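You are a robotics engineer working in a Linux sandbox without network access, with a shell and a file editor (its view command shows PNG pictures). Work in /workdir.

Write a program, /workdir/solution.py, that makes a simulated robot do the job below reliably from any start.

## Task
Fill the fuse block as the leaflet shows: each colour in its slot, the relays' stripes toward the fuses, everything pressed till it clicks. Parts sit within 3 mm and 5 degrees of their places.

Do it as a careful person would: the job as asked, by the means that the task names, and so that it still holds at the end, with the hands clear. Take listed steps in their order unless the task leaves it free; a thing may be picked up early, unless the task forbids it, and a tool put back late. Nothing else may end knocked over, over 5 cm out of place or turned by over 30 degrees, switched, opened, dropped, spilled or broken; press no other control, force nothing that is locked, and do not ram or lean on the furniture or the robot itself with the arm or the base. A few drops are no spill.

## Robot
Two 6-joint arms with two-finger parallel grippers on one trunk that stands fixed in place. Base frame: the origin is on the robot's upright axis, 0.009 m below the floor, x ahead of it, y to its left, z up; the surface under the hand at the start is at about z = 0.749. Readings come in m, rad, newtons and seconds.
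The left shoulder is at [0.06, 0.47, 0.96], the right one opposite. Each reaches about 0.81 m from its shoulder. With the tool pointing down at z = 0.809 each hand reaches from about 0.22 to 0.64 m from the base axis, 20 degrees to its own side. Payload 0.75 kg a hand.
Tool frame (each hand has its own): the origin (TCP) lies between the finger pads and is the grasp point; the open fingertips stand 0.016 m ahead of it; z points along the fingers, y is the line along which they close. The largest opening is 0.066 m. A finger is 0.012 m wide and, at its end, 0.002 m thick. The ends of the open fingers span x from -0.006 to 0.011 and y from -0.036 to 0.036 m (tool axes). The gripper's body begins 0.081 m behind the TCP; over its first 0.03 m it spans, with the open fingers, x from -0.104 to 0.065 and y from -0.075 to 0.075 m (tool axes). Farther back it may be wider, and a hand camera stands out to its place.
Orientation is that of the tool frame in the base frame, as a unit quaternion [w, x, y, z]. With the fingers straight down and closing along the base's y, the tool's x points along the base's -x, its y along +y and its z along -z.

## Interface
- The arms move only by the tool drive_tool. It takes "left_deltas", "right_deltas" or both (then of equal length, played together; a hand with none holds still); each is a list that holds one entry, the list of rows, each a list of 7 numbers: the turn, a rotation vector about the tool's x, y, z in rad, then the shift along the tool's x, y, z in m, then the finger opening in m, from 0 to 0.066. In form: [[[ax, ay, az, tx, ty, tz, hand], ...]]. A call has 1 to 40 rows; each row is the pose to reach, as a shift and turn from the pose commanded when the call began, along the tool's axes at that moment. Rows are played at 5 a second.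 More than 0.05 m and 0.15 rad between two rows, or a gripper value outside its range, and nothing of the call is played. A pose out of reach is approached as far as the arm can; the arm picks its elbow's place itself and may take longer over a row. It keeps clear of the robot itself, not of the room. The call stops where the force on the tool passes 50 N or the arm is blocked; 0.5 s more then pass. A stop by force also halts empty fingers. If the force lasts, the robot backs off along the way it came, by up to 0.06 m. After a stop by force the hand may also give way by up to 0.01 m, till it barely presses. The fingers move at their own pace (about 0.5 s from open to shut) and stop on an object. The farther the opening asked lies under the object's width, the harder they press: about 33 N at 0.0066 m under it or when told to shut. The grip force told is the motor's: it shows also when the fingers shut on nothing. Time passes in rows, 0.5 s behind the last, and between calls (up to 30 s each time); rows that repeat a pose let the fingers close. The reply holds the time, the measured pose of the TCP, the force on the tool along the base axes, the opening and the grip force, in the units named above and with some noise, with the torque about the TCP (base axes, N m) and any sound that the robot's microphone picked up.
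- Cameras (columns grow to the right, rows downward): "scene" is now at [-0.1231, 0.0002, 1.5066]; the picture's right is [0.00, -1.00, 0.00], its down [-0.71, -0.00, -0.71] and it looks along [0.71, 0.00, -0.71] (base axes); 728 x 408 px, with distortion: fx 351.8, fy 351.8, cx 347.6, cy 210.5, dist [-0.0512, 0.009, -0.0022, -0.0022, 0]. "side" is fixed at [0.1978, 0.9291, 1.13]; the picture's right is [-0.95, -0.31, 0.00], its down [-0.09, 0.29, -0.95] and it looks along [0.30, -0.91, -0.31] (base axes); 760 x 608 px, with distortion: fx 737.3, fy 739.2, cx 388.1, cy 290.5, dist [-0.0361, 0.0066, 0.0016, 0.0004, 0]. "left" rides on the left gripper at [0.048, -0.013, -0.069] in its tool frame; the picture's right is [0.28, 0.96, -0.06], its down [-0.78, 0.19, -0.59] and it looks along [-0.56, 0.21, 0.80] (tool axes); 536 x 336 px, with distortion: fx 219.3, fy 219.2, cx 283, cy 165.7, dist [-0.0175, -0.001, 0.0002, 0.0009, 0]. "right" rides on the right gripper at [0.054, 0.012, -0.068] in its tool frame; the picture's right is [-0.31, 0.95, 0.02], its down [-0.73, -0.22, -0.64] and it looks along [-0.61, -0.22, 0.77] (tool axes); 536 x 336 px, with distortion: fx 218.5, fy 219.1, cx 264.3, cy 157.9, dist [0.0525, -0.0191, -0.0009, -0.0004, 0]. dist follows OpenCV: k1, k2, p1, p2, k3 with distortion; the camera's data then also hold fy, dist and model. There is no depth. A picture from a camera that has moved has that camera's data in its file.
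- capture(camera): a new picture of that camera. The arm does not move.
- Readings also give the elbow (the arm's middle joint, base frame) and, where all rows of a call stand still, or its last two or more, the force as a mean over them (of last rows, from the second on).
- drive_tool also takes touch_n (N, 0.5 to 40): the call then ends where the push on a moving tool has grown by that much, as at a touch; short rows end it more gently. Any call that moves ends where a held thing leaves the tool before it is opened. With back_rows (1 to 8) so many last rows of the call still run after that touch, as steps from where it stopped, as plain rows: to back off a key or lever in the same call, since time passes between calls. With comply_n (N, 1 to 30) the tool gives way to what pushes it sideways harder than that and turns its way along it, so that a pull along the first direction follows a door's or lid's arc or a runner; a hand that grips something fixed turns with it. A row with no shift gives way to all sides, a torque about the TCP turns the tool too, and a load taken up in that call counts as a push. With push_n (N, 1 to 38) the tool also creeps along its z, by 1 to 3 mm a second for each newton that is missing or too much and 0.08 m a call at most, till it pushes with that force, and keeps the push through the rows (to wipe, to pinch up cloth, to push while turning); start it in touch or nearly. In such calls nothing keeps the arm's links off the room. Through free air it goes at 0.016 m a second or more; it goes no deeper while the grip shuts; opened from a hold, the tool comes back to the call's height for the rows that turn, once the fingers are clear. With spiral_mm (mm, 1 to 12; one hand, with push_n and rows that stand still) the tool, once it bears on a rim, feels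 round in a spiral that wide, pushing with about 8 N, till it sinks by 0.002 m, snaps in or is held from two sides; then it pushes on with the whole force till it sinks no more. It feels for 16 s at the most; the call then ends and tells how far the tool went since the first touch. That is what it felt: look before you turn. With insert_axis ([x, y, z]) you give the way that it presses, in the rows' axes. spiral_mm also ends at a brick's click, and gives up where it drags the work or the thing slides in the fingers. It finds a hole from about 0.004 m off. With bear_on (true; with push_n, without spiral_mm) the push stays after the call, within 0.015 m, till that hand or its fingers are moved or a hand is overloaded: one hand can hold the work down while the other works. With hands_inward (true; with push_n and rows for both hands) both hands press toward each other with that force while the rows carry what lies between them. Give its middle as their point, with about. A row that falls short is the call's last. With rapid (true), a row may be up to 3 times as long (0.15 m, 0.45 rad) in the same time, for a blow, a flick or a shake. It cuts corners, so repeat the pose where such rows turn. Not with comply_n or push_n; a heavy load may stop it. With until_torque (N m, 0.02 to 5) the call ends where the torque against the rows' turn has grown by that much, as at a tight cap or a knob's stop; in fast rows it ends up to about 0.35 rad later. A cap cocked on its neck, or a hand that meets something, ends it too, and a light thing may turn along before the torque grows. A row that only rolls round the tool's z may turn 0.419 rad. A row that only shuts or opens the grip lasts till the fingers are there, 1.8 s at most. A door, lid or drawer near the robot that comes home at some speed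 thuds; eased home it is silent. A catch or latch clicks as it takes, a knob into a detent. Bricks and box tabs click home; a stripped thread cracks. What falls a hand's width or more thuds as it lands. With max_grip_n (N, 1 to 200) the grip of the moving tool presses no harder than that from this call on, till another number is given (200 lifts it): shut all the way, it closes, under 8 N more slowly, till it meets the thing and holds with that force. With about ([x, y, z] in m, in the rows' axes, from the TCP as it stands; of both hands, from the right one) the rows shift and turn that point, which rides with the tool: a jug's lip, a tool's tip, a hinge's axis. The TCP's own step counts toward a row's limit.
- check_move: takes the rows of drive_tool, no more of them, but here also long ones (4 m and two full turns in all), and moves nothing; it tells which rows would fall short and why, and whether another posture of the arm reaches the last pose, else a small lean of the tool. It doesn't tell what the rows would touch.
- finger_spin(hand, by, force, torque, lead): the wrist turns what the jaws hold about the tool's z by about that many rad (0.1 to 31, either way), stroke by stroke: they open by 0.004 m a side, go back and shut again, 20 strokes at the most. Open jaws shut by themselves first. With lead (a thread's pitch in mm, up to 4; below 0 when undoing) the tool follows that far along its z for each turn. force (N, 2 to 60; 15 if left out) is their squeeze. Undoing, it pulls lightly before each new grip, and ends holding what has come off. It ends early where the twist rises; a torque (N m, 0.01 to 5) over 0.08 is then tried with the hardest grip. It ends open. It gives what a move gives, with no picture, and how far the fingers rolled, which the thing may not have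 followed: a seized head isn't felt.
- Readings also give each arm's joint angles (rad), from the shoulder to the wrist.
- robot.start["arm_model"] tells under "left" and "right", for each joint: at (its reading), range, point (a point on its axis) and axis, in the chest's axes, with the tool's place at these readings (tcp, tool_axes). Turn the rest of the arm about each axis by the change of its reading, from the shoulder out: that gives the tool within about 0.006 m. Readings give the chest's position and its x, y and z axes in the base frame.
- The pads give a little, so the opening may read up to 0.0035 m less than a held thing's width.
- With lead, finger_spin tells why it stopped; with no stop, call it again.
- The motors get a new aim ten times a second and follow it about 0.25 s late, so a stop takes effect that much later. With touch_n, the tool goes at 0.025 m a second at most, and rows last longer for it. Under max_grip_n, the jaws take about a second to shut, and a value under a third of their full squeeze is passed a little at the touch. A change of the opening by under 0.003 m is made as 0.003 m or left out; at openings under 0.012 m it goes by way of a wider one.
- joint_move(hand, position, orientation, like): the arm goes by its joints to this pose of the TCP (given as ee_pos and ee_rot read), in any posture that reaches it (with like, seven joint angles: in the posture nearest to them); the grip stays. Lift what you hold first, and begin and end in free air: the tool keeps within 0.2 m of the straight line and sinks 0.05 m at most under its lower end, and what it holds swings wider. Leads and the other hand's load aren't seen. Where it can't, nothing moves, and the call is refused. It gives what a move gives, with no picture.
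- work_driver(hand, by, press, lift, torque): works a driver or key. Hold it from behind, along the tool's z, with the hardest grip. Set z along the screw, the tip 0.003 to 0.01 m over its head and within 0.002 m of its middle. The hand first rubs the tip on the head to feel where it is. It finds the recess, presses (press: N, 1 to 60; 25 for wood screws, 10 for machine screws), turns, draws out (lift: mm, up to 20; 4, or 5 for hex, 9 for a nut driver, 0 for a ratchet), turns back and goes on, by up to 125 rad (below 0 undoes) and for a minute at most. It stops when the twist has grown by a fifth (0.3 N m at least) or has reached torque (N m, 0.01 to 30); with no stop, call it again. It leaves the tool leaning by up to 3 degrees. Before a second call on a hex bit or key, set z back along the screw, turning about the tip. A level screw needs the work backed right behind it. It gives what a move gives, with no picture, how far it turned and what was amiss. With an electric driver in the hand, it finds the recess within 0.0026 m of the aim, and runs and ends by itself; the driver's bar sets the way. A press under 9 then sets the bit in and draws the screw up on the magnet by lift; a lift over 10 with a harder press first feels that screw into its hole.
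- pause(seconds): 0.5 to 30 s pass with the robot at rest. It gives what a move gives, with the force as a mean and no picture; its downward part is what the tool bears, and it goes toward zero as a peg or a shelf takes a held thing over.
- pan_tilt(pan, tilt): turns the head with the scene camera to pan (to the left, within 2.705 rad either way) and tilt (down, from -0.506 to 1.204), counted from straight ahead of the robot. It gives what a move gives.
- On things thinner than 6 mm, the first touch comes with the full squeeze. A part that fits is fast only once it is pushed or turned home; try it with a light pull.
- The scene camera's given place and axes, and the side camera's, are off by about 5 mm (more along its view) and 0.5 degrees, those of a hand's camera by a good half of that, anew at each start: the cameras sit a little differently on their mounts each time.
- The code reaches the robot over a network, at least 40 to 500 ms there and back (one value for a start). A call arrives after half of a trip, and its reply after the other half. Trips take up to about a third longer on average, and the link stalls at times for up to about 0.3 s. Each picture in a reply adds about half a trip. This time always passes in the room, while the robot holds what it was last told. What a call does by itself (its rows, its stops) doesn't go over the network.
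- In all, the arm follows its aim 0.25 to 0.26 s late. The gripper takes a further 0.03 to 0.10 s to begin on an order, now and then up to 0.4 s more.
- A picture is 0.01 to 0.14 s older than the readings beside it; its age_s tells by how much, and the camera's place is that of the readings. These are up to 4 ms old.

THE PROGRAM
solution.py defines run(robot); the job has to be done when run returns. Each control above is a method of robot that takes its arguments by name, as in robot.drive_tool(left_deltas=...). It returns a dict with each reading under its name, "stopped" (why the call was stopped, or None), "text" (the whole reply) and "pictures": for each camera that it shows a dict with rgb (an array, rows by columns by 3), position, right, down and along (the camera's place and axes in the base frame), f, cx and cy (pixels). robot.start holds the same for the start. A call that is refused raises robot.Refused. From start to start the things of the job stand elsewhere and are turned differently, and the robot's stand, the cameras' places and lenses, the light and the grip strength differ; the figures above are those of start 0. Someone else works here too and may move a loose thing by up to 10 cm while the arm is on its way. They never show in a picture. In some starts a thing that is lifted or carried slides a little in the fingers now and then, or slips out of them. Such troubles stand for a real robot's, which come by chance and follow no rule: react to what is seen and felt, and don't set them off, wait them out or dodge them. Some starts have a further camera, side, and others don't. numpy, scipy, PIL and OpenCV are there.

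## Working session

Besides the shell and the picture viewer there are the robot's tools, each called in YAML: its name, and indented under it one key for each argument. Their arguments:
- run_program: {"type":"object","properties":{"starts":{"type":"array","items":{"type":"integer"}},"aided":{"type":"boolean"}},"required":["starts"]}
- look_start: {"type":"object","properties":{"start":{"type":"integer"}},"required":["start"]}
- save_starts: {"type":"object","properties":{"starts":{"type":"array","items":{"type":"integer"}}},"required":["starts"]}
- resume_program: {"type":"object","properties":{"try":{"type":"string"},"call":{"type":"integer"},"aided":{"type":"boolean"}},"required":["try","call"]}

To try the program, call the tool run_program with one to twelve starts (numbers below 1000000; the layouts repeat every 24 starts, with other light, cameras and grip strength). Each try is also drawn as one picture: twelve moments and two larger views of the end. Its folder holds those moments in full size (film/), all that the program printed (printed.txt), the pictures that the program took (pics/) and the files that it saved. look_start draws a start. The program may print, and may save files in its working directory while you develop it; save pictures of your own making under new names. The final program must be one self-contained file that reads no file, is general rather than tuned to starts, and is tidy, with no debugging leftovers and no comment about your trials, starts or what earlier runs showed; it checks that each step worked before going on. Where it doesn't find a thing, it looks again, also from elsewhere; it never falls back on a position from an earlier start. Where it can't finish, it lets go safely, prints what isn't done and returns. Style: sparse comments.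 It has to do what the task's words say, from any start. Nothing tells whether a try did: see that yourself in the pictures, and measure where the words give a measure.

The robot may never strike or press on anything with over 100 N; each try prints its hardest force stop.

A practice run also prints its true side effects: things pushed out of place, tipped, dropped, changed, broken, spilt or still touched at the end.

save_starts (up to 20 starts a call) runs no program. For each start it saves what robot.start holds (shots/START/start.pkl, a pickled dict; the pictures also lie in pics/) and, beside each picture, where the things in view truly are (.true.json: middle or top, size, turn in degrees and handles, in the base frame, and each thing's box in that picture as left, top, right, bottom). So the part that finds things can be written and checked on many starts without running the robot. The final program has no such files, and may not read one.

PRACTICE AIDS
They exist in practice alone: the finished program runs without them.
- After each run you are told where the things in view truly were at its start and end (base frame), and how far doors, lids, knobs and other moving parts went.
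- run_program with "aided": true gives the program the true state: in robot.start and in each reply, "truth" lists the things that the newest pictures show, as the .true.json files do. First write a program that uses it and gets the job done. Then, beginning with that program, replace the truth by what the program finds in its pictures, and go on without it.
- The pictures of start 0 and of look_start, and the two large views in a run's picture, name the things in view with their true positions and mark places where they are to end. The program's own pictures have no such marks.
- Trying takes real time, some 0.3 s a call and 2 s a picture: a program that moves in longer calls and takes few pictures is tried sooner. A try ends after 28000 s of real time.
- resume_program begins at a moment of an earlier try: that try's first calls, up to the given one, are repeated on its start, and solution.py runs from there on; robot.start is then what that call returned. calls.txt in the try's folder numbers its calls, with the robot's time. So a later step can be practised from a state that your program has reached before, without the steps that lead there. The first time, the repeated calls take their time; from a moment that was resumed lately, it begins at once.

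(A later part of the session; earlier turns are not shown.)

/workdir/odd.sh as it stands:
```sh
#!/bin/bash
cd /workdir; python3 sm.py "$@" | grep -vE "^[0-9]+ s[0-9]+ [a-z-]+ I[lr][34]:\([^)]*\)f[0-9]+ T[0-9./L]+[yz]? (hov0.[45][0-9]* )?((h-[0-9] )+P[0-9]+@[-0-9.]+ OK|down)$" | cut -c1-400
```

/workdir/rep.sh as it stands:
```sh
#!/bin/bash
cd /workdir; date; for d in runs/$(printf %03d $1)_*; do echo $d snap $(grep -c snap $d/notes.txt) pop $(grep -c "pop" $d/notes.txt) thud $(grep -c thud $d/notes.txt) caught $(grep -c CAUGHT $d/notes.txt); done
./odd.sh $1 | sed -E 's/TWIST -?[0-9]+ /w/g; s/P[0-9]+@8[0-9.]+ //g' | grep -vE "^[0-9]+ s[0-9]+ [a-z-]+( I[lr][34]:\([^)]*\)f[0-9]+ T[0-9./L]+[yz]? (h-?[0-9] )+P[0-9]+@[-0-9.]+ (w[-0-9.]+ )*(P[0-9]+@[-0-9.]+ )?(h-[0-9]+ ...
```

run_program:
  starts: [1034,1036,1037,1038,1039,1040]

```text
start 1034: the program ran to its end; ended at 1510 s after 839 calls; force stops 0; side effects: none; picture: runs/059_start1034/film.png
truly, at the start (base frame, m): fuse block middle [0.495, -0.103, 0.782], turned -99.0 degrees; cube relay middle [0.33, -0.284, 0.762], turned -161.0 degrees; cube relay middle [0.445, -0.376, 0.777], turned 27.0 degrees; cube relay middle [0.456, -0.322, 0.777], turned -101.0 degrees; cube relay middle [0.367, -0.486, 0.762], turned 85.0 degrees; cube relay middle [0.363, -0.228, 0.762], turned -57.0 degrees; flasher can middle [0.278, -0.419, 0.763], turned 2.0 degrees; blade fuse middle [0.416, 0.289, 0.752], turned 61.0 degrees; blade fuse middle [0.718, 0.255, 0.752], turned -50.0 degrees; blade fuse middle [0.497, 0.335, 0.752], turned 136.0 degrees; blade fuse middle [0.621, 0.309, 0.752], turned 169.0 degrees; blade fuse middle [0.43, 0.115, 0.755], turned -121.0 degrees; blade fuse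 middle [0.596, 0.256, 0.755], turned -151.0 degrees; blade fuse middle [0.521, 0.166, 0.775], turned -99.0 degrees; blade fuse middle [0.565, 0.159, 0.775], turned -99.0 degrees; blade fuse middle [0.303, -0.06, 0.752], turned -82.0 degrees
truly, at the end (base frame, m): fuse block middle [0.492, -0.105, 0.782], turned -99.0 degrees; cube relay middle [0.528, -0.133, 0.807], turned -100.0 degrees; cube relay middle [0.521, -0.178, 0.806], turned -99.0 degrees; cube relay middle [0.535, -0.089, 0.806], turned -100.0 degrees; cube relay middle [0.55, 0.0, 0.806], turned -100.0 degrees; cube relay middle [0.543, -0.045, 0.806], turned -99.0 degrees; flasher can middle [0.513, -0.222, 0.809], turned -102.0 degrees; blade fuse middle [0.447, -0.121, 0.803], turned 81.0 degrees; blade fuse middle [0.468, -0.215, 0.803], turned 81.0 degrees; blade fuse middle [0.44, -0.165, 0.803], turned 81.0 degrees; blade fuse middle [0.455, -0.076, 0.803], turned 81.0 degrees; blade fuse middle [0.475, -0.171, 0.803], turned 81.0 degrees; blade fuse middle [0.497, -0.037, 0.803], turned 81.0 degrees; blade fuse middle [0.469, 0.013, 0.803], turned -99.0 degrees; blade fuse middle [0.462, -0.031, 0.803], turned -99.0 degrees; blade fuse middle [0.483, -0.126, 0.803], turned 81.0 degrees
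18 of 18 parts are seated.
steps 25

start 1036: the program ran to its end; ended at 1244 s after 748 calls; force stops 0; side effects: none; picture: runs/059_start1036/film.png
truly, at the start (base frame, m): fuse block middle [0.521, -0.037, 0.783], turned -104.0 degrees; cube relay middle [0.497, -0.466, 0.763], turned 21.0 degrees; cube relay middle [0.472, -0.321, 0.777], turned 73.0 degrees; cube relay middle [0.456, -0.243, 0.777], turned -91.0 degrees; cube relay middle [0.592, -0.385, 0.763], turned 74.0 degrees; cube relay middle [0.597, -0.332, 0.763], turned 22.0 degrees; flasher can middle [0.436, -0.426, 0.764], turned 95.0 degrees; blade fuse middle [0.307, 0.067, 0.753], turned 13.0 degrees; blade fuse middle [0.697, 0.398, 0.753], turned 13.0 degrees; blade fuse middle [0.632, 0.113, 0.756], turned 69.0 degrees; blade fuse middle [0.394, 0.243, 0.753], turned -88.0 degrees; blade fuse middle [0.456, 0.363, 0.753], turned 13.0 degrees; blade fuse middle [0.402, -0.016, 0.753], turned -113.0 degrees; blade fuse middle [0.54, 0.228, 0.776], turned -106.0 degrees; blade fuse middle [0.582, 0.216, 0.776], turned -106.0 degrees; blade fuse middle [0.519, 0.426, 0.753], turned -140.0 degrees
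truly, at the end (base frame, m): fuse block middle [0.521, -0.037, 0.783], turned -104.0 degrees; cube relay middle [0.554, -0.069, 0.806], turned -105.0 degrees; cube relay middle [0.543, -0.112, 0.806], turned -103.0 degrees; cube relay middle [0.587, 0.062, 0.807], turned -105.0 degrees; cube relay middle [0.565, -0.025, 0.806], turned -104.0 degrees; cube relay middle [0.576, 0.019, 0.807], turned -104.0 degrees; flasher can middle [0.532, -0.156, 0.81], turned -105.0 degrees; blade fuse middle [0.475, -0.049, 0.804], turned 76.0 degrees; blade fuse middle [0.532, 0.03, 0.804], turned 76.0 degrees; blade fuse middle [0.463, -0.092, 0.804], turned 76.0 degrees; blade fuse middle [0.486, -0.004, 0.805], turned 76.0 degrees; blade fuse middle [0.498, -0.101, 0.804], turned 76.0 degrees; blade fuse middle [0.487, -0.145, 0.804], turned 76.0 degrees; blade fuse middle [0.508, 0.083, 0.804], turned 76.0 degrees; blade fuse middle [0.497, 0.039, 0.804], turned -104.0 degrees; blade fuse middle [0.51, -0.057, 0.804], turned 76.0 degrees
18 of 18 parts are seated.
steps 23

start 1037: the program ran to its end; ended at 1828 s after 910 calls; force stops 0; side effects: none; picture: runs/059_start1037/film.png
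truly, at the start (base frame, m): fuse block middle [0.535, 0.014, 0.77], turned -85.0 degrees; cube relay middle [0.668, -0.321, 0.75], turned -107.0 degrees; cube relay middle [0.529, -0.22, 0.764], turned -102.0 degrees; cube relay middle [0.528, -0.275, 0.764], turned -132.0 degrees; cube relay middle [0.461, -0.328, 0.758], turned -5.0 degrees; cube relay middle [0.402, -0.293, 0.75], turned -113.0 degrees; flasher can middle [0.595, -0.411, 0.751], turned 131.0 degrees; blade fuse middle [0.489, 0.391, 0.74], turned -83.0 degrees; blade fuse middle [0.682, 0.309, 0.74], turned -152.0 degrees; blade fuse middle [0.346, 0.358, 0.74], turned 36.0 degrees; blade fuse middle [0.312, 0.005, 0.74], turned 101.0 degrees; blade fuse middle [0.615, 0.206, 0.744], turned -158.0 degrees; blade fuse middle [0.526, 0.355, 0.754], turned -84.0 degrees; blade fuse middle [0.494, 0.296, 0.754], turned -80.0 degrees; blade fuse middle [0.519, 0.271, 0.763], turned -82.0 degrees; blade fuse middle [0.644, 0.42, 0.74], turned -170.0 degrees
truly, at the end (base frame, m): fuse block middle [0.535, 0.014, 0.77], turned -85.0 degrees; cube relay middle [0.564, 0.129, 0.794], turned -86.0 degrees; cube relay middle [0.581, -0.05, 0.794], turned -84.0 degrees; cube relay middle [0.573, 0.04, 0.794], turned -85.0 degrees; cube relay middle [0.577, -0.005, 0.795], turned -84.0 degrees; cube relay middle [0.568, 0.085, 0.794], turned -85.0 degrees; flasher can middle [0.586, -0.095, 0.797], turned -86.0 degrees; blade fuse middle [0.496, -0.013, 0.791], turned 95.0 degrees; blade fuse middle [0.54, -0.099, 0.791], turned 95.0 degrees; blade fuse middle [0.527, 0.036, 0.791], turned 95.0 degrees; blade fuse middle [0.483, 0.122, 0.791], turned 95.0 degrees; blade fuse middle [0.487, 0.077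, 0.791], turned 95.0 degrees; blade fuse middle [0.523, 0.08, 0.791], turned 95.0 degrees; blade fuse middle [0.491, 0.032, 0.791], turned -85.0 degrees; blade fuse middle [0.536, -0.054, 0.791], turned -85.0 degrees; blade fuse middle [0.531, -0.009, 0.791], turned 95.0 degrees
A step failed: the grip missed
A step failed: the part slipped out
18 of 18 parts are seated.
steps 29

start 1038: the program ran to its end; ended at 1427 s after 857 calls; force stops 0; side effects: none; picture: runs/059_start1038/film.png
truly, at the start (base frame, m): fuse block middle [0.538, -0.082, 0.773], turned -90.0 degrees; cube relay middle [0.417, -0.378, 0.761], turned 175.0 degrees; cube relay middle [0.518, -0.291, 0.767], turned -44.0 degrees; cube relay middle [0.509, -0.345, 0.767], turned 119.0 degrees; cube relay middle [0.415, -0.301, 0.758], turned 151.0 degrees; cube relay middle [0.379, -0.249, 0.753], turned 73.0 degrees; flasher can middle [0.622, -0.354, 0.754], turned -22.0 degrees; blade fuse middle [0.593, 0.298, 0.746], turned 64.0 degrees; blade fuse middle [0.561, 0.34, 0.743], turned 2.0 degrees; blade fuse middle [0.499, 0.166, 0.764], turned 94.0 degrees; blade fuse middle [0.694, 0.279, 0.743], turned -152.0 degrees; blade fuse middle [0.373, 0.311, 0.743], turned 89.0 degrees; blade fuse middle [0.558, 0.101, 0.749], turned 68.0 degrees; blade fuse middle [0.53, 0.197, 0.766], turned -94.0 degrees; blade fuse middle [0.573, 0.194, 0.766], turned -94.0 degrees; blade fuse middle [0.402, 0.137, 0.743], turned -15.0 degrees
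truly, at the end (base frame, m): fuse block middle [0.538, -0.082, 0.773], turned -90.0 degrees; cube relay middle [0.579, 0.03, 0.797], turned -91.0 degrees; cube relay middle [0.578, -0.15, 0.797], turned -90.0 degrees; cube relay middle [0.579, -0.06, 0.797], turned -92.0 degrees; cube relay middle [0.578, -0.105, 0.797], turned -91.0 degrees; cube relay middle [0.578, -0.015, 0.797], turned -90.0 degrees; flasher can middle [0.578, -0.195, 0.8], turned -89.0 degrees; blade fuse middle [0.496, -0.105, 0.795], turned 90.0 degrees; blade fuse middle [0.533, -0.014, 0.794], turned 90.0 degrees; blade fuse middle [0.496, -0.15, 0.794], turned -90.0 degrees; blade fuse middle [0.497, 0.031, 0.794], turned 90.0 degrees; blade fuse middle [0.532, -0.15, 0.795], turned 90.0 degrees; blade fuse middle [0.532, -0.195, 0.794], turned 90.0 degrees; blade fuse middle [0.497, -0.06, 0.794], turned -90.0 degrees; blade fuse middle [0.497, -0.014, 0.794], turned -90.0 degrees; blade fuse middle [0.532, -0.105, 0.794], turned 90.0 degrees
A step failed: the grip missed
18 of 18 parts are seated.
steps 27

start 1039: the program ran to its end; ended at 2053 s after 1020 calls; force stops 0; side effects: none; picture: runs/059_start1039/film.png
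truly, at the start (base frame, m): fuse block middle [0.501, 0.124, 0.778], turned -86.0 degrees; cube relay middle [0.724, -0.182, 0.758], turned 177.0 degrees; cube relay middle [0.369, 0.399, 0.766], turned -155.0 degrees; cube relay middle [0.439, 0.439, 0.773], turned -126.0 degrees; cube relay middle [0.403, 0.374, 0.766], turned 75.0 degrees; cube relay middle [0.638, -0.191, 0.758], turned -62.0 degrees; flasher can middle [0.643, -0.258, 0.759], turned 149.0 degrees; blade fuse middle [0.461, 0.486, 0.751], turned -175.0 degrees; blade fuse middle [0.346, 0.188, 0.749], turned -30.0 degrees; blade fuse middle [0.565, -0.191, 0.765], turned 114.0 degrees; blade fuse middle [0.593, 0.371, 0.749], turned -116.0 degrees; blade fuse middle [0.463, 0.55, 0.749], turned 136.0 degrees; blade fuse middle [0.27, 0.319, 0.749], turned 136.0 degrees; blade fuse middle [0.491, -0.14, 0.771], turned -85.0 degrees; blade fuse middle [0.535, -0.137, 0.771], turned -85.0 degrees; blade fuse middle [0.541, 0.478, 0.753], turned -175.0 degrees
truly, at the end (base frame, m): fuse block middle [0.544, 0.128, 0.778], turned -85.0 degrees; cube relay middle [0.573, 0.244, 0.802], turned -85.0 degrees; cube relay middle [0.577, 0.199, 0.802], turned -85.0 degrees; cube relay middle [0.586, 0.109, 0.802], turned -86.0 degrees; cube relay middle [0.581, 0.154, 0.802], turned -85.0 degrees; cube relay middle [0.59, 0.065, 0.802], turned -85.0 degrees; flasher can middle [0.594, 0.02, 0.805], turned -86.0 degrees; blade fuse middle [0.527, 0.24, 0.8], turned 95.0 degrees; blade fuse middle [0.548, 0.016, 0.799], turned 95.0 degrees; blade fuse middle [0.508, 0.057, 0.8], turned 95.0 degrees; blade fuse middle [0.54, 0.105, 0.8], turned 95.0 degrees; blade fuse middle [0.544, 0.061, 0.799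], turned 95.0 degrees; blade fuse middle [0.531, 0.195, 0.8], turned 95.0 degrees; blade fuse middle [0.491, 0.237, 0.8], turned -85.0 degrees; blade fuse middle [0.496, 0.192, 0.8], turned -85.0 degrees; blade fuse middle [0.5, 0.147, 0.799], turned 95.0 degrees
18 of 18 parts are seated.
steps 29

start 1040: the program ran to its end; ended at 1431 s after 855 calls; force stops 0; side effects: none; picture: runs/059_start1040/film.png
truly, at the start (base frame, m): fuse block middle [0.556, 0.015, 0.772], turned -83.0 degrees; cube relay middle [0.419, -0.143, 0.752], turned 1.0 degrees; cube relay middle [0.56, -0.231, 0.767], turned -78.0 degrees; cube relay middle [0.574, -0.285, 0.767], turned -77.0 degrees; cube relay middle [0.685, -0.234, 0.752], turned 50.0 degrees; cube relay middle [0.75, -0.355, 0.752], turned 1.0 degrees; flasher can middle [0.5, -0.341, 0.761], turned 0.0 degrees; blade fuse middle [0.315, 0.337, 0.743], turned 122.0 degrees; blade fuse middle [0.35, 0.0, 0.743], turned -160.0 degrees; blade fuse middle [0.46, 0.394, 0.743], turned 155.0 degrees; blade fuse middle [0.422, 0.041, 0.743], turned 115.0 degrees; blade fuse middle [0.647, 0.383, 0.743], turned 136.0 degrees; blade fuse middle [0.595, 0.209, 0.751], turned -99.0 degrees; blade fuse middle [0.466, 0.259, 0.765], turned -77.0 degrees; blade fuse middle [0.509, 0.268, 0.765], turned -77.0 degrees; blade fuse middle [0.354, 0.144, 0.743], turned -64.0 degrees
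truly, at the end (base frame, m): fuse block middle [0.556, 0.015, 0.772], turned -83.0 degrees; cube relay middle [0.593, 0.042, 0.796], turned -84.0 degrees; cube relay middle [0.604, -0.047, 0.796], turned -82.0 degrees; cube relay middle [0.599, -0.003, 0.796], turned -83.0 degrees; cube relay middle [0.583, 0.131, 0.796], turned -84.0 degrees; cube relay middle [0.588, 0.087, 0.796], turned -84.0 degrees; flasher can middle [0.609, -0.092, 0.799], turned -84.0 degrees; blade fuse middle [0.537, 0.126, 0.794], turned 97.0 degrees; blade fuse middle [0.542, 0.082, 0.794], turned 97.0 degrees; blade fuse middle [0.548, 0.037, 0.794], turned 97.0 degrees; blade fuse middle [0.501, 0.122, 0.794], turned 97.0 degrees; blade fuse middle [0.558, -0.053, 0.794], turned 97.0 degrees; blade fuse middle [0.564, -0.098, 0.793], turned 97.0 degrees; blade fuse middle [0.553, -0.008, 0.794], turned -83.0 degrees; blade fuse middle [0.507, 0.077, 0.793], turned -83.0 degrees; blade fuse middle [0.512, 0.033, 0.794], turned 97.0 degrees
18 of 18 parts are seated.
steps 27
```

```bash
cd /workdir && ./rep.sh 59 | cut -c1-260; grep -n -i -e outline -e "block" runs/059_start1039/notes.txt | cut -c1-200 | head -30
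```

```text
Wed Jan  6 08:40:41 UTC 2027
runs/059_start1034 snap 18 pop 0 thud 0 caught 0
runs/059_start1036 snap 18 pop 0 thud 0 caught 0
runs/059_start1037 snap 18 pop 0 thud 0 caught 0
runs/059_start1038 snap 18 pop 0 thud 0 caught 0
runs/059_start1039 snap 18 pop 0 thud 0 caught 0
runs/059_start1040 snap 18 pop 0 thud 0 caught 0
## runs/059_start1034 826 1489.8 ==== seat 0 relay black cpu 316 wall 2342 rss 439
82 s5 whi-can Ir3:(0.28,-0.41,t90,w0.85)f0 T0.6/42/50 h-4 w9.3 w1.1 P27@-0.3 OK
342 s8 ora-fuse Il3:(0.56,0.11,t0,w0.82)f57 T6.1/50/50 h-2 h-3 P33@4.3 h-8 TAMP 0.76 f65 TAMPED False [ 3.2 -0.1 3.5] TAMP 0.75 f66 TAMPED True [-2.4 -0. 0.7] OK
399 s9 yel-fuse Ir3:yellow-fuse(0.30,-0.06,t90,w0.90)>Nonef67 stock stock
## runs/059_start1036 733 1213.9 ==== seat 0 relay black cpu 282 wall 1936 rss 437
522 s14 yel-fuse Il5:(0.39,0.25,t90,w0.90)f102 T1.8/52/38 h-2 h-6 P20@0.3 OK
## runs/059_start1037 895 1794.8 ==== seat 0 relay black cpu 327 wall 2669 rss 487
104 s5 whi-can Ir3:(0.39,-0.00,t90,w0.88)f5 T0.5/45/47 h-3 h-3 w0.7 OK
136 s3 bla-relay Ir3:(0.46,-0.33,t90,w0.87)f12 T7.7/40/50 h-3 h-3 P27@9.0 w8.0 w8.0 h-4 FAILED h-3 P20@6.7 w5.2 w4.9 P33@4.6 h-7 TAMP 0.84 f23 TAMPED False [ 1.9 -2.8 1.6] TAMP 0.83 f24 TAMPED True [ 3.7 2.9 -0.4] OK
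530 s11 gre-fuse Il3:(0.51,0.36,t61,w0.91)f96 T6.9/33/90 TROUBLE the grip missed
546 s11 gre-fuse Il3:(0.50,0.36,t90,w0.86)f100 T15.9/44/77z # drive_tool ['stopped in row 6 (left hand): the held thing left the tool; the commanded pose is now the measured one'] TROUBLE the part slipped out
730 s14 yel-fuse Il5:(0.49,0.29,t90,w0.53)f143 stock
## runs/059_start1038 842 1397.3 ==== seat 0 relay black cpu 278 wall 2119 rss 458
133 s1 whi-relay Ir3:(0.39,-0.25,t90,w0.92)f12 T10.2/40/50 h0 h-3 P20@6.8 w6.0 w5.8 P33@6.0 h-6 TAMP 0.71 f20 TAMPED False [-1.1 0.6 7.2] OK
271 s3 bla-relay Ir3:(0.42,-0.30,t89,w0.90)f41 T0.6/47/47 TROUBLE the grip missed
414 s8 ora-fuse Il3:(0.53,0.15,t0,w0.93)f73 T9.5/34/34y h-3 w8.6 w5.7 P33@5.3 h-7 TAMP 0.73 f81 TAMPED True [ 1.2 -3.3 -0.8] OK
564 s11 gre-fuse Ir3:(0.26,-0.00,t90,w0.91)f107 T2.0/36/54 b0 h-4 P20@0.6 OK
630 s12 yel-fuse Il5:(0.70,0.29,t90,w0.93)f121 T2.8/49/41 h-4 P27@-0.5 OK
747 s16 ora-fuse Il5:(0.51,0.17,t33,w0.59)f149 stock
## runs/059_start1039 1007 2032.2 ==== seat 0 relay black cpu 383 wall 3222 rss 515
82 s5 whi-can Ir3:(0.64,-0.26,t90,w0.89)f0 T2.0/48/50 h1 h0 h1 h0 FAILED h0 h0 h0 h-0 FAILED h-0 h-0 h-0 h-0 FAILED h-0 h-0 h-0 h-0 FAILED TROUBLE the part would not go in down
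274 s2 bla-relay Ir3:(0.73,-0.18,t90,w0.86)f40 T18.6/46/120/L19 held0.45f44 down
419 s0 bla-relay Il3:(0.36,0.00,t90,w0.94)f75 T6.9/56/34 h-0 h-0 h-0 h-0 FAILED h-0 h-0 h-0 h-0 FAILED h0 h-0 h-1 h-1 FAILED h-1 h-1 h-1 h-1 P27@11.0 w5.8 w5.5 P38@5.1 h-6 TAMP 0.65 f89 TAMPED True [ 4.6 -1.7 0.7] OK
657 s7 gre-fuse tight way -6.4 tight way -12.6 Il3:(0.28,0.32,t90,w0.91)f123 T1.4/52/38 h-0 h-0 h-1 h-3 P27@7.9 w7.4 w7.1 h-6 FAILED h-0 h-1 h-4 P27@6.9 w6.7 w6.3 P38@2.5 OK
## runs/059_start1040 840 1400.4 ==== seat 0 relay black cpu 307 wall 2174 rss 469
2:7 10.3 outline 0.78 [ 489.2  124.2   -0.1   -0.    -0.  1631.3]
30:98 252.8   block 25 2.1 [ 0.1 -0.2 -0.1 -1.7]
32:100 255.7   block 25 0.9 [-0.2 -0.  -0.  -0.2]
44:112 283.4   block 25 0.5 [ 0.  -0.  -0.  -0.5]
46:114 286.4   block 25 0.4 [-0.   0.  -0.   0.2]
59:127 315.3   block 25 0.5 [ 0.1 -0.1 -0.   0.2]
61:129 318.1   block 26 0.3 [-0.1  0.3 -0.  -0.6]
74:142 347.1   block 25 0.4 [-0.1 -0.1 -0.  -0.1]
76:144 350.0   block 26 0.2 [-0.2  0.  -0.   0.6]
102:174 420.6   block 21 0.5 [ 0.1 -0.2  0.   0.4]
104:176 423.4   block 19 0.3 [-0.1  0.1  0.  -0.5]
144:225 525.6   block 7 7.1 [-0.3 -0.8 -0.1 -4.8]
146:227 528.3   block 5 3.3 [-0.1  0.  -0.  -1. ]
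171:255 593.9   block 10 4.3 [ 0.4  0.3 -0.   1.5]
173:257 596.6   block 8 5.7 [-0.2  0.3 -0.1 -0.7]
235:332 793.4   block 8 0.3 [ 0.2  0.1 -0.   2.1]
237:334 795.8   block 8 0.7 [-0.   0.1 -0.  -0. ]
278:383 886.6   block 3 4.8 [-1.1 -1.1 -0.  -2.2]
280:385 889.2   block 3 2.9 [-0.2 -0.1 -0.  -3.3]
322:437 996.7   block 2 2.4 [ 1.1 -1.1 -0.2 -1.7]
324:439 999.3   block 2 0.5 [-0.1  0.  -0.   0.2]
333:448 1022.3   block 2 0.4 [ 0.3 -0.2 -0.   0.3]
335:450 1024.7   block 2 0.7 [-0.3  0.3 -0.  -0.4]
344:459 1047.9   block 2 0.3 [ 0.1 -0.1 -0.   1.7]
346:461 1050.7   block 2 0.0 [ 0.1 -0.  -0.  -0.4]
357:472 1076.2   block 2 0.3 [ 0.2  0.1 -0.   0.1]
359:474 1078.7   block 2 0.5 [-0.2  0.  -0.  -0.5]
403:518 1159.0   block 6 3.9 [ 0.3  0.1  0.1 -4.5]
405:520 1161.5   block 6 2.6 [ 0.  -0.1 -0.  -0.3]
432:550 1215.4   block 6 1.4 [0.1 0.2 0.  1.7]
```

View /workdir/runs/059_start1039/film.png

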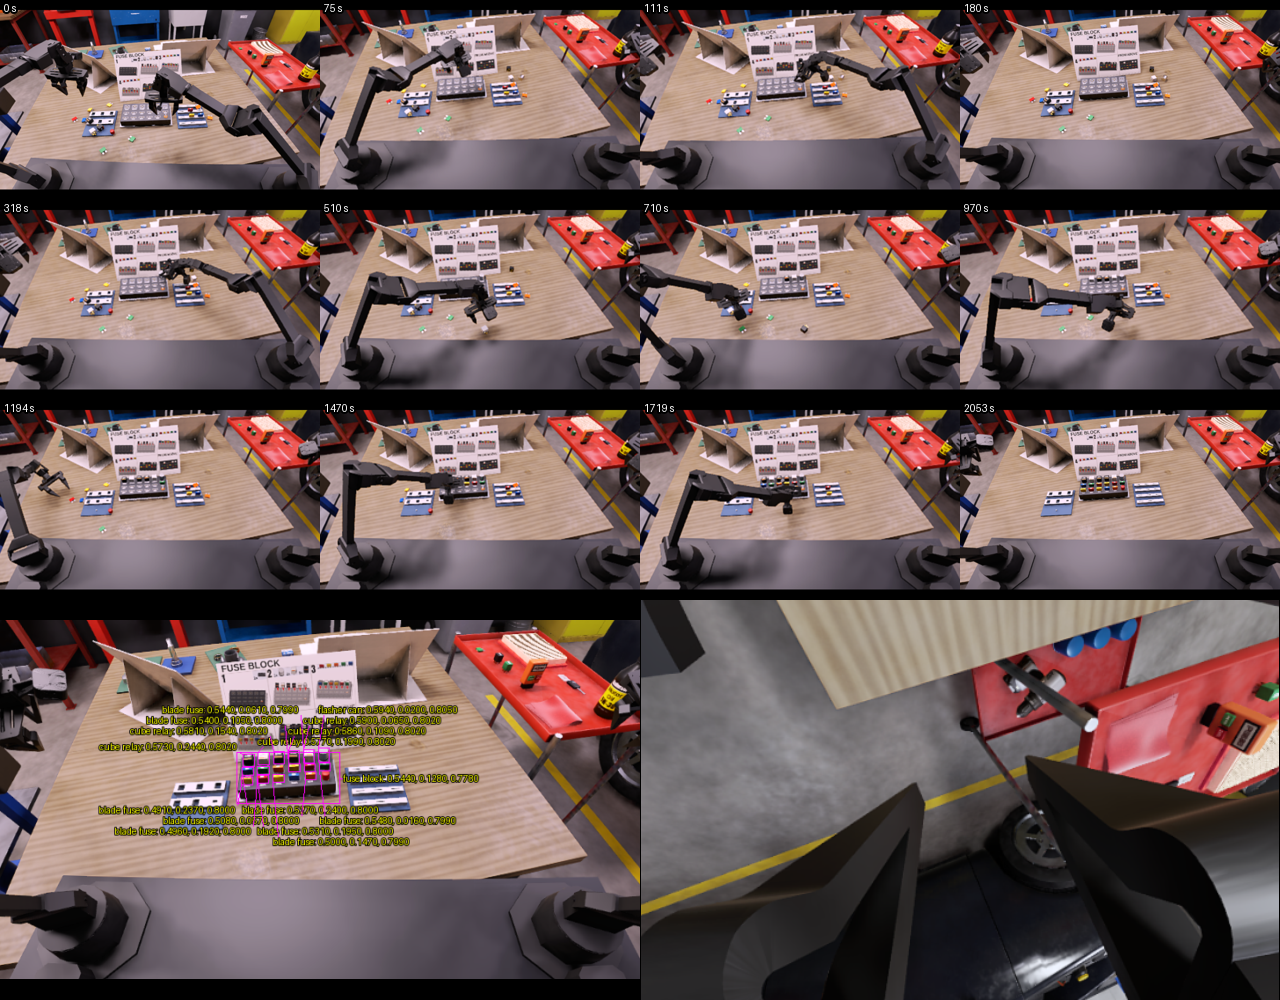

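```bash
cd /workdir && sed -n 1,112p runs/059_start1039/notes.txt | cut -c1-200; head -30 runs/059_start1039/calls.txt | cut -c1-200
```

```text
7 10.3 leaflet 0.8803686424590147
7 10.3 outline 0.78 [ 489.2  124.2   -0.1   -0.    -0.  1631.3]
9 20.9 calibrate left 22 3.5
11 34.3 calibrate left 9 32.7
13 48.8 calibrate left 8 12.8
15 55.2 calibrate left 21 27.6
17 63.0 calibrate left 21 25.2
19 66.7 calibrate left 24 3.6
44 111.3 calibrate right 25 6.4
46 121.9 calibrate right 33 1.7
48 130.5 calibrate right 33 1.3
50 133.5 calibrate right 34 2.6
52 140.4 calibrate right 26 2.2
54 143.8 calibrate right 33 0.9
80 179.8 tray 6487.57080078125 [0.57 0.69] [ 3.7 -2.1  1.3]
80 179.8 tray 6067.28955078125 [0.76 0.63] [4.4 1.  0.7]
82 193.4 colours [5, 6, 5, 5, 6, 6, 4, 3, 1, 2, 0, 3, 2, 0, 2, 4, 1, 0]
82 193.4 stock black-relay(0.44,0.44,t0,w0.99) red-cap(0.38,0.30,t0,w0.95) yellow-fuse(0.49,-0.14,t0,w0.94) green-fuse(0.28,0.32,t90,w0.93) red-fuse(0.54,-0.14,t0,w0.92) blue-fuse(0.50,-0.19,t0,w0.92)
82 193.4 ==== seat 5 can white cpu 130 wall 445 rss 294
82 193.4  plan 2.4 0 white-can(0.64,-0.26,t90,w0.81)
88 233.6  inspect right 3 white-can(0.64,-0.26,t90,w0.81) -> white-can(0.64,-0.26,t90,w0.89) [ 0.4 -0.3  1.2] 0.1 0 f0 f1 f2
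88 233.6  take 2.0 tilt 48 50 lean 0  [-2.6  1.5  7.8] 30.0 43.0
90 240.0   hover 0.82 [ 0.3 -0.5  0. ] f3
91 242.2     settle [ 0.1 -1.  -0.1]
92 244.2     settle [-0.5 -1.4 -2.7]
93 245.4     settle [-0.5 -1.5 -1.8]
94 246.6   shut -1.2 [ 0.4 -0.8  1.   7.8 -0.6  0.7]
96 248.8   held 0.7 [ 0.4 -0.   0.5] [-0.1  0.1 -0.1] f4
98 252.8   held 0.7 [ 0.1 -0.   0.3] [-0.1 -0.  -0.1] f5
98 252.8   block 25 2.1 [ 0.1 -0.2 -0.1 -1.7]
100 255.7   held 0.75 [-0.  -0.1  0.2] [-0.  -0.  -0.1] f6
100 255.7   block 25 0.9 [-0.2 -0.  -0.  -0.2]
101 257.9     settle [ 1.9 -1.1  0.6]
102 259.1     settle [ 1.  -0.4  0.3]
103 260.4     settle [ 1.1 -0.2  1. ]
104 261.8     settle [-0.4 -0.9 -2.2]
105 263.3     settle [ 0.1 -0.3  0. ]
106 265.5   height 0.9 [ 1.7 -2.7] False
107 270.4   height 0.4 [ 1.6 -0.2] False
108 275.2   height 0.6 [ 1.6 -0.9] False
109 280.0   height 0.4 [ 1.3 -0.5] False
109 280.0   FAILED
112 283.4   held 0.78 [-0.2 -0.   0.1] [-0.1 -0.  -0.1] f7
112 283.4   block 25 0.5 [ 0.  -0.  -0.  -0.5]
114 286.4   held 0.81 [-0.  -0.1  0.2] [-0.1 -0.  -0.1] f8
114 286.4   block 25 0.4 [-0.   0.  -0.   0.2]
115 288.8     settle [ 1.3 -1.7 -0.1]
116 290.0     settle [ 0.4 -1.4 -0.4]
117 291.2     settle [1.5 0.6 3.5]
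118 292.6     settle [-1.6  0.3 -1.3]
119 294.0     settle [-1.1  1.6  0.7]
120 295.4     settle [-1.3  1.3  0.1]
121 297.6   height 0.5 [ 1.7 -1.9] False
122 302.4   height 0.1 [1.1 0.9] False
123 307.2   height 0.1 [ 1.3 -0.2] False
124 312.0   height -0.1 [1.  0.6] False
124 312.0   FAILED
127 315.3   held 0.81 [-0.4  0.1 -0.1] [-0.1 -0.  -0.1] f9
127 315.3   block 25 0.5 [ 0.1 -0.1 -0.   0.2]
129 318.1   held 0.77 [ 0.  -0.   0.2] [-0.  0. -0.] f10
129 318.1   block 26 0.3 [-0.1  0.3 -0.  -0.6]
130 320.4     settle [ 1.1 -0.5  1.1]
131 321.6     settle [ 0.8 -0.6  1.1]
132 322.9     settle [-0.2 -2.1 -3.3]
133 324.7     settle [ 0.4 -0.8  0.2]
134 325.9     settle [ 0.4 -0.7 -0. ]
135 327.1     settle [ 0.4 -0.7  0. ]
136 329.3   height -0.2 [ 2.1 -1.1] False
137 334.2   height -0.2 [1.  0.3] False
138 339.0   height -0.2 [ 1.2 -0.7] False
139 343.8   height -0.0 [-0.2 -0.5] False
139 343.8   FAILED
142 347.1   held 0.86 [-0.3  0.  -0. ] [-0.1 -0.  -0.1] f11
142 347.1   block 25 0.4 [-0.1 -0.1 -0.  -0.1]
144 350.0   held 0.78 [ 0.1 -0.   0.2] [0. 0. 0.] f12
144 350.0   block 26 0.2 [-0.2  0.  -0.   0.6]
145 352.2     settle [-0.6  1.1  1. ]
146 353.4     settle [-1.5  0.7 -1. ]
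147 354.6     settle [0.6 0.3 1.8]
148 356.1     settle [0.  0.6 0.4]
149 358.1   height -0.5 [ 0.9 -1.8] False
150 363.0   height -0.5 [ 1.3 -0.1] False
151 367.8   height -0.3 [ 1.  -0.7] False
152 372.6   height -0.3 [1.  0.1] False
152 372.6   FAILED
153 374.5 TROUBLE the part would not go in
155 385.6     settle [-0.  -0.3 -0.2]
156 387.4   down [0.6 0.1 1.7]
157 388.7   release 12.0 [26.1 26.1 26.1 26.1 26.1 26.1 26.1 26.1 26.1]
158 390.3     withdraw [-1.7 -2.1 -1.2] [1.2, 1.3, -4.4] -0.6
159 392.0     withdraw [ 0.  -0.4  0.9] [2.4, 2.8, -4.4] -0.6
159 392.0 ==== seat 5 can white cpu 144 wall 743 rss 296
159 392.0  plan 0.8 0 white-can(0.27,0.00,t90,w0.89)
165 404.6  inspect right 3 white-can(0.27,0.00,t90,w0.89) -> white-can(0.27,0.00,t90,w0.91) [1.7 0.6 3.5] 0.04 0 f13 f14 f15
165 404.6  take 0.5 tilt 43 47 lean 0  [ 0.  -0.   1.6] 30.0 43.0
167 408.8   hover 0.87 [ 0.2  0.1 -0.9] f16
168 410.8     settle [-0.6 -0.3 -0.3]
169 412.8     settle [ 0.1 -0.5  0.3]
170 414.0   shut -1.7 [-0.1  0.5 -0.5 -2.9  2.3  1.6]
172 416.3   held 0.79 [ 0.8 -0.6  0.5] [-0.1 -0.  -0.1] f17
174 420.6   held 0.87 [-0.1  0.3  0.1] [-0.1 -0.  -0.1] f18
174 420.6   block 21 0.5 [ 0.1 -0.2  0.   0.4]
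176 423.4   held 0.72 [ 0.  -0.   0.1] [-0.   0.1 -0. ] f19
176 423.4   block 19 0.3 [-0.1  0.1  0.  -0.5]
177 425.4     settle [ 0.5 -1.5  0.2]
178 426.6     settle [ 1.  -0.7  1. ]
179 427.8     settle [-0.6 -1.7 -1.6]
180 429.6     settle [1.6 0.7 1.3]
181 431.1     settle [0.8 0.1 0.5]
182 432.3     settle [ 0.3 -0.   0.5]
183 433.9   height -7.3 [ 0.3 -0.5] False
184 435.2    # drive_tool ['heard: snap']
1 2.0 s drive_tool
2 3.0 s joint_move
3 6.7 s drive_tool
4 7.7 s joint_move
5 9.1 s pan_tilt
6 10.3 s pause
7 10.7 s capture
8 20.9 s drive_tool
9 21.2 s capture
10 34.3 s drive_tool
11 34.6 s capture
12 48.8 s drive_tool
13 49.0 s capture
14 55.2 s drive_tool
15 55.5 s capture
16 63.0 s drive_tool
17 63.3 s capture
18 66.7 s drive_tool
19 66.9 s capture
20 75.2 s drive_tool
21 75.7 s capture
22 77.8 s drive_tool
23 78.1 s capture
24 80.5 s drive_tool
25 80.7 s capture
26 82.8 s drive_tool
27 83.0 s capture
28 85.5 s drive_tool
29 85.8 s capture
30 88.1 s drive_tool
```

```bash
cd /workdir && cat src/70_hold.py
```

```text
# ---------------------------------------------------------------- handling a part

STEADY, SLIPPED = [0.0005, 0.0005, 0.0005, 0.003, 0.003, 0.003], [0.002, 0.0006, 0.002, 0.005, 0.02, 0.005]
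WOBBLY = [0.0015, 0.0015, 0.002, 0.05, 0.05, 0.02]
PUSHES = 12, 20, 27, 33, 38, 43
ENGAGED = 0.0068  # a part that stands higher than this has not found its slots
SLID = -0.0045  # one that seems to stand lower has slid in the fingers


def pinpoint(rig, arm, part):
    """A part's pose as the hand sees it from just above."""
    views, T = [rig.snap(arm)], part.T
    shifts = grid(range(-9, 10), range(-9, 10), [0]) * MM
    rough = shifted(T, shifts[np.argmax(rate(part.kind.body, views, T[None], shifts) - 10 * norm(shifts))])
    near, far = (refine(part.kind.shape, views, start, [0.0015] * 3 + [0.003] * 3, rig.fixtures(), reaches, 0.0003)
                 for start, reaches in ((T, (3, 2, 2)), (rough, (5, 3, 2))))
    T, share = far if far[1] > near[1] + 0.14 else near
    note("  hover", round(share, 2), mm(T[:3, 3] - part.T[:3, 3]), film(views[0], part.kind, T))
    if share < 0.3:
        raise Trouble("the part is not where it was seen")
    return T


class Hold:
    """A part in a hand; T is its pose in the tool frame."""

    def __init__(self, rig, part, take):
        self.rig, self.part, self.kind, self.take = rig, part, part.kind, take
        self.arm, self.T = take.arm, inv(take.grip)
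        self.thinnest = 2 * self.kind.half.min() - 0.004 if take.askew else take.width - 0.005

    def pose(self):
        return self.arm.tool() @ self.T

    def grasp(self):
        rig, arm, part, take = self.rig, self.arm, self.part, self.take
        rig.use(arm)
        arm.grip, arm.clicked = take.opening, False
        rig.go(arm, arm.posture(shifted(part.T @ take.approach, UP * 0.034)))
        grasp = pinpoint(rig, arm, part) @ take.approach
        arm.settle(shifted(grasp, UP * 0.018), 0.0012, 3)
        arm.settle(grasp, 0.0015, 2, 0.006, 0.001)
        if arm.tool()[2, 3] > grasp[2, 3] + 0.0035:
            arm.settle(grasp, 0.002, 2, 0.003, 0.003)
        if arm.tool()[2, 3] > grasp[2, 3] + 0.006 and len(part.failed) < 3:
            arm.withdraw()
            raise Trouble("the fingers did not get down round the part")
        arm.jaws(0.0, max_grip_n=6 if take.askew else 200 if take.firm else 11)
        note("  shut", mm(arm.width - take.width), mm(gap(arm.tool(), grasp)))
        square = not take.askew and norm(gap(take.grip, take.approach)[3:]) < 0.1
        if not self.thinnest < arm.width < take.width + (0.003 if square else 0.011):
            arm.jaws(take.opening)
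            arm.withdraw()
            raise Trouble("the grip missed")
        self.T = pose(p=(apply(inv(arm.tool()) @ grasp, PAD_MIDDLE) - PAD_MIDDLE) * [1, 0, 1]) @ self.T
        rig.parts.remove(part)
        arm.hold = self

    def latched(self):
        """Tries a part that stands deep in its seat with a push and a light pull; lets go of it if it is fast."""
        arm, level = self.arm, self.height()
        self.push(PUSHES[:3])
        if not arm.clicked:
            arm.rise(0.02)
        if self.height() > level + 0.006:
            return False
        arm.relax()
        self.release()
        return True

    def lift(self):
        self.arm.rise(0.045)
        if "force" in (self.arm.reply["stopped"] or ""):
            self.leave(self.part.T)
            self.release()
            raise Trouble("the part does not come up")
        self.feel()
        if not self.take.askew:
            self.examine(check_stripe=True)

    def leave(self, T):
        """Notes the part as loose again, at about this pose."""
        self.part.T, self.part.checked, self.part.failed, self.arm.hold = T, False, [], None
        self.rig.parts.append(self.part)

    def feel(self):
        """Checks that the part is still in the fingers."""
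        rig, arm = self.rig, self.arm
        if arm.width < self.thinnest or "left the" in arm.reply["text"]:
            arm.jaws(0.0)
            if arm.width < 0.004:
                falls = shifted(self.pose(), -np.outer(np.arange(0, 0.5, 0.002), UP))
                room = rig.clearance((falls[:, None, :3, 3], np.array([self.kind.half[2]])), rig.fixtures())
                self.leave(falls[np.argmax(room < 0.003)])
                raise Trouble("the part slipped out")
            if arm.width < self.thinnest:
                self.thinnest = 0.004
                raise Trouble("the part has turned in the fingers")

    def carry(self, T):
        """Takes the part to a pose in free air."""
        self.rig.use(self.arm)
        try:
            self.rig.go(self.arm, self.arm.posture(T @ inv(self.T)))
        finally:
            self.feel()

    def examine(self, check_stripe=False):
        """Measures how the part sits in the fingers; returns the view."""
        kind, view = self.kind, self.rig.snap(self.arm)
        views = [view.placed(self.arm.eye())]
        T, share = refine(kind.shape, views, self.T, STEADY, reaches=(5, 4, 3, 2), play=0.0002)
        if share < 0.6:
            slides = pose(p=PAD_MIDDLE) @ pose(rot_y(np.arange(-40, 41, 2.5) * DEG)) @ pose(p=-PAD_MIDDLE) @ self.T
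            shifts = grid(np.arange(-8, 9), [0], np.arange(-8, 9)) * MM
            scores = rate(kind.shape, views, slides, shifts) - 8 * norm(shifts) - abs(np.linspace(-0.2, 0.2, len(slides)))[:, None]
            i, j = divmod(scores.argmax(), len(shifts))
            slid, better = refine(kind.shape, views, shifted(slides[i], shifts[j]), SLIPPED, play=0.0002)
            note("    wide", round(share, 2), round(better, 2), mm(gap(self.T, slid)))
            if better > share + 0.15:
                T, share = slid, better
        if check_stripe and kind is RELAY and share > 0.5:
            turned = T @ pose(rot_z(np.arange(4) * np.pi / 2))
            stripes = [Part(kind, U, share, views, ()).stripe for U in turned]
            stripes[0] < max(stripes) and note("    stripes", np.round(stripes, 2))
            T = turned[np.argmax(stripes)] if max(stripes) > 0.3 and stripes[0] < -0.3 else T
        note("  held", round(share, 2), mm(T[:3, 3] - self.T[:3, 3]), (turn_of(T[:3, :3] @ self.T[:3, :3].T) / DEG).round(1), film(views[0], kind, T))
        self.T = T
        return view

    def release(self):
        """Opens the fingers as far as the things around allow, and lifts them off."""
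        rig, arm, plays = self.rig, self.arm, np.arange(4, 13) * MM
        spans = np.minimum(OPEN, max(arm.width + 0.001, self.take.width) + plays)
        room = [rig.clearance(arm.body(arm.q, span), rig.obstacles(self.part), 0) for span in spans]
        arm.jaws(spans[np.argmax(np.minimum(room, plays / 2) + plays / 10)])
        note("  release", mm(arm.grip - spans[0] + 0.004), mm(room))
        arm.hold = None
        arm.withdraw()

    def clings(self):
        """Whether the part has come up with the open hand, its blades caught in a pad."""
        view = self.rig.snap(self.arm).placed(self.arm.eye())
        T = shifted(self.T, [0, -np.sign(self.T[1, 2]) * (self.arm.width - self.take.width) / 2, 0])
        share = refine(self.kind.shape, [view], T, SLIPPED, reaches=(7, 5, 3, 2), play=0.0005)[1]
        note("  clings", round(share, 2), film(view, self.kind, T))
        return share > 0.42

    def set_down(self, place):
        arm = self.arm
        self.carry(shifted(place, UP * 0.03))
        arm.settle(shifted(place, UP * 0.006) @ inv(self.T), 0.002, 2)
        arm.line(shifted(place, -UP * 0.001) @ inv(self.T), 0.003)
        self.feel()
        note("  down", mm(self.pose()[:3, 3] - place[:3, 3]))
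        self.leave(place)
        down = arm.tool()
        self.release()
        for force in (10, 18):
            if self.take.firm or not self.clings():
                break
            arm.line(down)
            arm.follow([arm.q] * 2, force)
            arm.jaws(OPEN)
            arm.withdraw()

    def height(self):
        """How far the part's body stands above the block."""
        return apply(self.pose(), -UP * self.kind.half[2])[2] - self.rig.state[2]

    def over(self, home, height):
        """The tool's pose that has the blades' tips over their slots."""
        goal, tips = shifted(self.rig.block() @ home, UP * height), self.kind.tips
        T = goal @ inv(self.T)
        for _ in range(3):
            T = self.arm.lean_to_reach(T[None])[0][0]
            T = shifted(T, apply(goal, tips) - apply(T @ self.T, tips))
        return T

    def sight(self):
        """Measures the part and the block in one picture; False if the block is not where it should be."""
        view = self.examine()
        self.rig.unsettle_block(0.001)
        before = self.rig.state[:4].copy()
        count = self.rig.see_block(view, [apply(self.pose(), self.kind.shape.corners)])
        note("  block", count, round(self.rig.surprise, 1), mm(self.rig.state[:4] - before))
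        return count > 0

    def tell(self, home):
        note("  height", mm(self.height() - self.kind.travel), mm(apply(inv(self.rig.block() @ home) @ self.pose(), UP * self.kind.shape.corners[:, 2].min())[:2]), self.arm.clicked)

    def feed(self, home):
        """Lowers the blades into the mouths of their slots, feeling about if need be; False if they stay on top."""
        arm, travel = self.arm, self.kind.travel
        arm.settle(self.over(home, travel + 0.0035), 0.0007, 3)
        arm.settle(self.over(home, travel), 0.0008, 3, 0.002)
        arm.line(self.over(home, travel - 0.006), 0.002)
        self.tell(home)
        for radius, enough in ((0.0015, 0.003), (0.003, 0.002), (0.0045, 0.0012)):
            if arm.clicked or not travel - enough < self.height() < travel + 0.005:
                break
            a = np.linspace(0, 4 * np.pi, 20)
            circle = np.c_[np.cos(a), np.sin(a), 0 * a] * radius * np.minimum(1, 1.5 * np.sin(a / 4))[:, None]
            goal = self.over(home, travel - 0.006)
            lag = apply(goal @ self.T, self.kind.tips) - apply(self.pose(), self.kind.tips)
            arm.follow(arm.posture(shifted(goal, circle + np.clip(0.6 * lag, -0.0015, 0.0015) * [1, 1, 0])), 1)
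            self.tell(home)
        return arm.clicked or self.height() < travel - 0.001

    def push(self, forces):
        """Pushes harder and harder; False if the fingers slide down the part."""
        for force in forces:
            before, more = self.pose(), self.arm.bear_down(force)
            if self.height() < SLID:
                self.T = inv(self.arm.tool()) @ before
                note("  SLID")
                return False
            if not more:
                break
        return True

    def press(self):
        """Pushes the part home, turning it to and fro while its blades bind; True if it stands by itself."""
        arm = self.arm
        first, step, count, free = (1, 7 * DEG, 3, 0.0035) if self.kind is CAN else (3, 2.5 * DEG, 1, 0.005)
        held = self.push(PUSHES[:first])
        tool, axis = arm.tool(), pose(p=self.pose()[:3, 3])
        for angle in grid(range(1, count + 1), (step, -step)).prod(1):
            if arm.clicked or not held or self.height() < free:
                break
            arm.line(axis @ pose(rot_z(angle)) @ inv(axis) @ tool, 0.008, push=PUSHES[first - 1] * 0.7)
            note("  TWIST", round(angle / DEG), mm(self.height()))
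        held = held and self.push(PUSHES[first:5 if self.height() < ENGAGED else 3])
        arm.relax()
        if arm.clicked or not held and SLID < self.height() < free:
            return True
        self.feel()
        self.examine()
        note("  height", mm(self.height() - self.kind.travel), [0, 0], False)
        return SLID < self.height() < ENGAGED and self.pose()[2, 2] > np.cos(12 * DEG)

    def insert(self, home):
        """Puts the part into its socket, so far that it stands by itself, and lets go; True if it clicked."""
        rig, arm, travel = self.rig, self.arm, self.kind.travel
        for aside in (0, 0, 0.0012, -0.0012):
            self.carry(shifted(rig.block() @ home, UP * (travel + 0.036)))
            if not self.sight():
                rig.relocate_block(arm)
                self.carry(shifted(rig.block() @ home, UP * (travel + 0.036)))
            arm.line(self.over(home, travel + 0.009))
            self.feel()
            self.sight()
            arm.clicked = False
            if self.feed(shifted(home, [0, aside, 0])) and self.press():
                self.release()
                return arm.clicked
            note("  FAILED")
            height = self.height()
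            arm.rise(0.03)
            rig.unsettle_block(0.003)
            if height > travel + 0.011:  # the seat is taken, by something that has to be looked at
                rig.parts.append(copy.copy(self.part))
                rig.parts[-1].T, rig.parts[-1].worth, rig.parts[-1].failed = rig.block() @ home, 0.5, []
            if not SLID < height < travel + 0.005:
                break
        raise Trouble("the part would not go in")


def touching(point):
    """Poses of the tool, from all round, whose shut fingertips rest on a point."""
    tips = np.outer(np.interp(TOOL_TURNS[:, 2, 0], (-0.05, 0.05), FINGER[0, 2:0:-1]), [1, 0, 0]) + UP * FINGER[0, 0]
    return pose(TOOL_TURNS, point) @ pose(p=-tips)


def plan_drag(rig, arm, part):
    """How to touch a part's top, and the shift that brings it toward the open and nearer to the arm."""
    boxes, middle = rig.obstacles(part), part.T[:3, 3]
    ways = 0.03 * rot_z(np.arange(0, 360, 15) * DEG)[:, 0]
    points = apply(part.T, part.kind.shape.points) + np.multiply.outer((0.3, 0.6, 1), ways)[:, :, None]
    room = rig.clearance((points[..., None, :], np.zeros(1)), boxes, 0)
    merit = room[-1].mean(1) + 2 * np.minimum(room, 0).min((0, 2)) + 0.002 * np.random.rand(len(ways))
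    merit -= 6 * np.maximum(norm(middle + ways - arm.shoulder) - 0.7, 0) ** 2
    poses = touching(middle + UP / (abs(part.T[2, :3]) / part.kind.half).max())
    for way in ways[np.argsort(-merit)[:6]]:
        cost = sum(effort(rig, arm, T, np.zeros(len(T)), boxes, SEAT_LEAN, SEAT_GAP)[0] for T in (poses, shifted(poses, way)))
        if np.isfinite(cost.min()):
            return poses[np.argmin(cost + 3 * poses[:, 2, 2])], way
    raise Trouble("there is no way to get at the part")


def drag(rig, part):
    """Draws a part that can't be gripped where it lies a little way, with the shut fingertips on its top."""
    arm = rig.nearest_arm(part.T[:3, 3])
    T, way = plan_drag(rig, arm, part)
    note("  DRAG", mm(way), round(np.arccos(-T[2, 2] * .9999) / DEG), mm(apply(inv(part.T) @ T, UP * 0.016)))
    rig.use(arm)
    arm.grip = OPEN / 2
    rig.go(arm, arm.posture(shifted(T, UP * 0.025)))
    T, arm.grip = shifted(T, (pinpoint(rig, arm, part) - part.T)[:3, 3]), 0.0
    for height in (0.012, 0.004):
        arm.settle(shifted(T, UP * height), 0.0015, 2)
    arm.line(T, 0.003, push=5)
    note("    touch", mm(arm.tool()[:3, 3] - T[:3, 3]), arm.reply[arm.name + "_contact_force"])
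    arm.line(shifted(arm.tool(), way), 0.003, push=5)
    note("    drawn", mm(arm.tool()[:3, 3] - T[:3, 3]), arm.reply[arm.name + "_contact_force"])
    part.T, part.checked, part.failed = shifted(part.T, 0.6 * way), False, []
    arm.rise(0.035)


def tamp(rig, seat, tries):
    """Presses on the part in a seat with the shut fingertips, in another posture each try; True if it clicks."""
    poses = touching(apply(rig.block(), SEATS[seat] + UP * 2 * SOCKETS[seat].half[2]))
    touches, costs = inv(rig.block()) @ poses, np.zeros((2, len(poses)))
    for cost, arm in zip(costs, rig.arms):
        q = arm.solve(poses)
        cost += effort(rig, arm, shifted(poses, UP * 0.004), np.zeros(len(poses)), rig.obstacles(), 0, SEAT_GAP)[0]
        cost += 6 * poses[:, 2, 2] + 0.3 * abs(q - arm.q).max(1) + 6 * ramp(arm.strength(q), 50, 15)
    for _ in range(tries):
        i, j = divmod(costs.argmin(), len(poses))
        if np.isfinite(costs[i, j]) and press_top(rig, rig.arms[i], seat, touches[j]):
            return True
        costs[i] += 0.5 + 3 * ramp(norm(TOOL_TURNS - TOOL_TURNS[j]).max(1), 1, 0)
    return False


def press_top(rig, arm, seat, touch):
    kind = SOCKETS[seat]
    rig.use(arm)
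    arm.grip = OPEN / 2
    rig.go(arm, arm.posture(shifted(rig.block() @ touch, UP * (kind.travel + 0.02))))
    rig.unsettle_block(0.002)
    view = rig.snap(arm)
    rig.see_block(view)
    places = shifted(rig.block() @ homes_of(seat)[0], np.outer((0.001, 0.004, 0.008), UP))
    share = max(refine(kind.body, [view], T, WOBBLY, play=0.0003)[1] for T in places)
    note("  TAMP", round(share, 2), film(view, kind, places[0]))
    if share < 0.48:
        raise Trouble(f"the {kind.name} does not stand in its seat")
    arm.grip, arm.clicked = 0.0, False
    for height in (kind.travel + 0.002, ENGAGED + 0.001):
        arm.settle(shifted(rig.block() @ touch, UP * height), 0.001, 3)
    arm.line(rig.block() @ touch, 0.003)
    # The harder the push, the deeper the part has to stand, lest the tips slide off it.
    heights = (kind.travel - 0.002, ENGAGED + 0.001, ENGAGED) + ((0.005,) if kind is FUSE else (ENGAGED, ENGAGED))
    for force, height in zip(PUSHES[1:], heights):
        miss = apply(inv(rig.block()) @ arm.tool(), PAD_MIDDLE) - apply(touch, PAD_MIDDLE)
        note("    tips", mm(miss))
        if arm.reply["stopped"] or (abs(miss) > [*0.6 * kind.half[:2], height]).any():
            break
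        arm.bear_down(force)
    note("  TAMPED", arm.clicked, mm(arm.tool()[:3, 3] - (rig.block() @ touch)[:3, 3]))
    arm.relax()
    arm.rise(0.03)
    return arm.clicked
```

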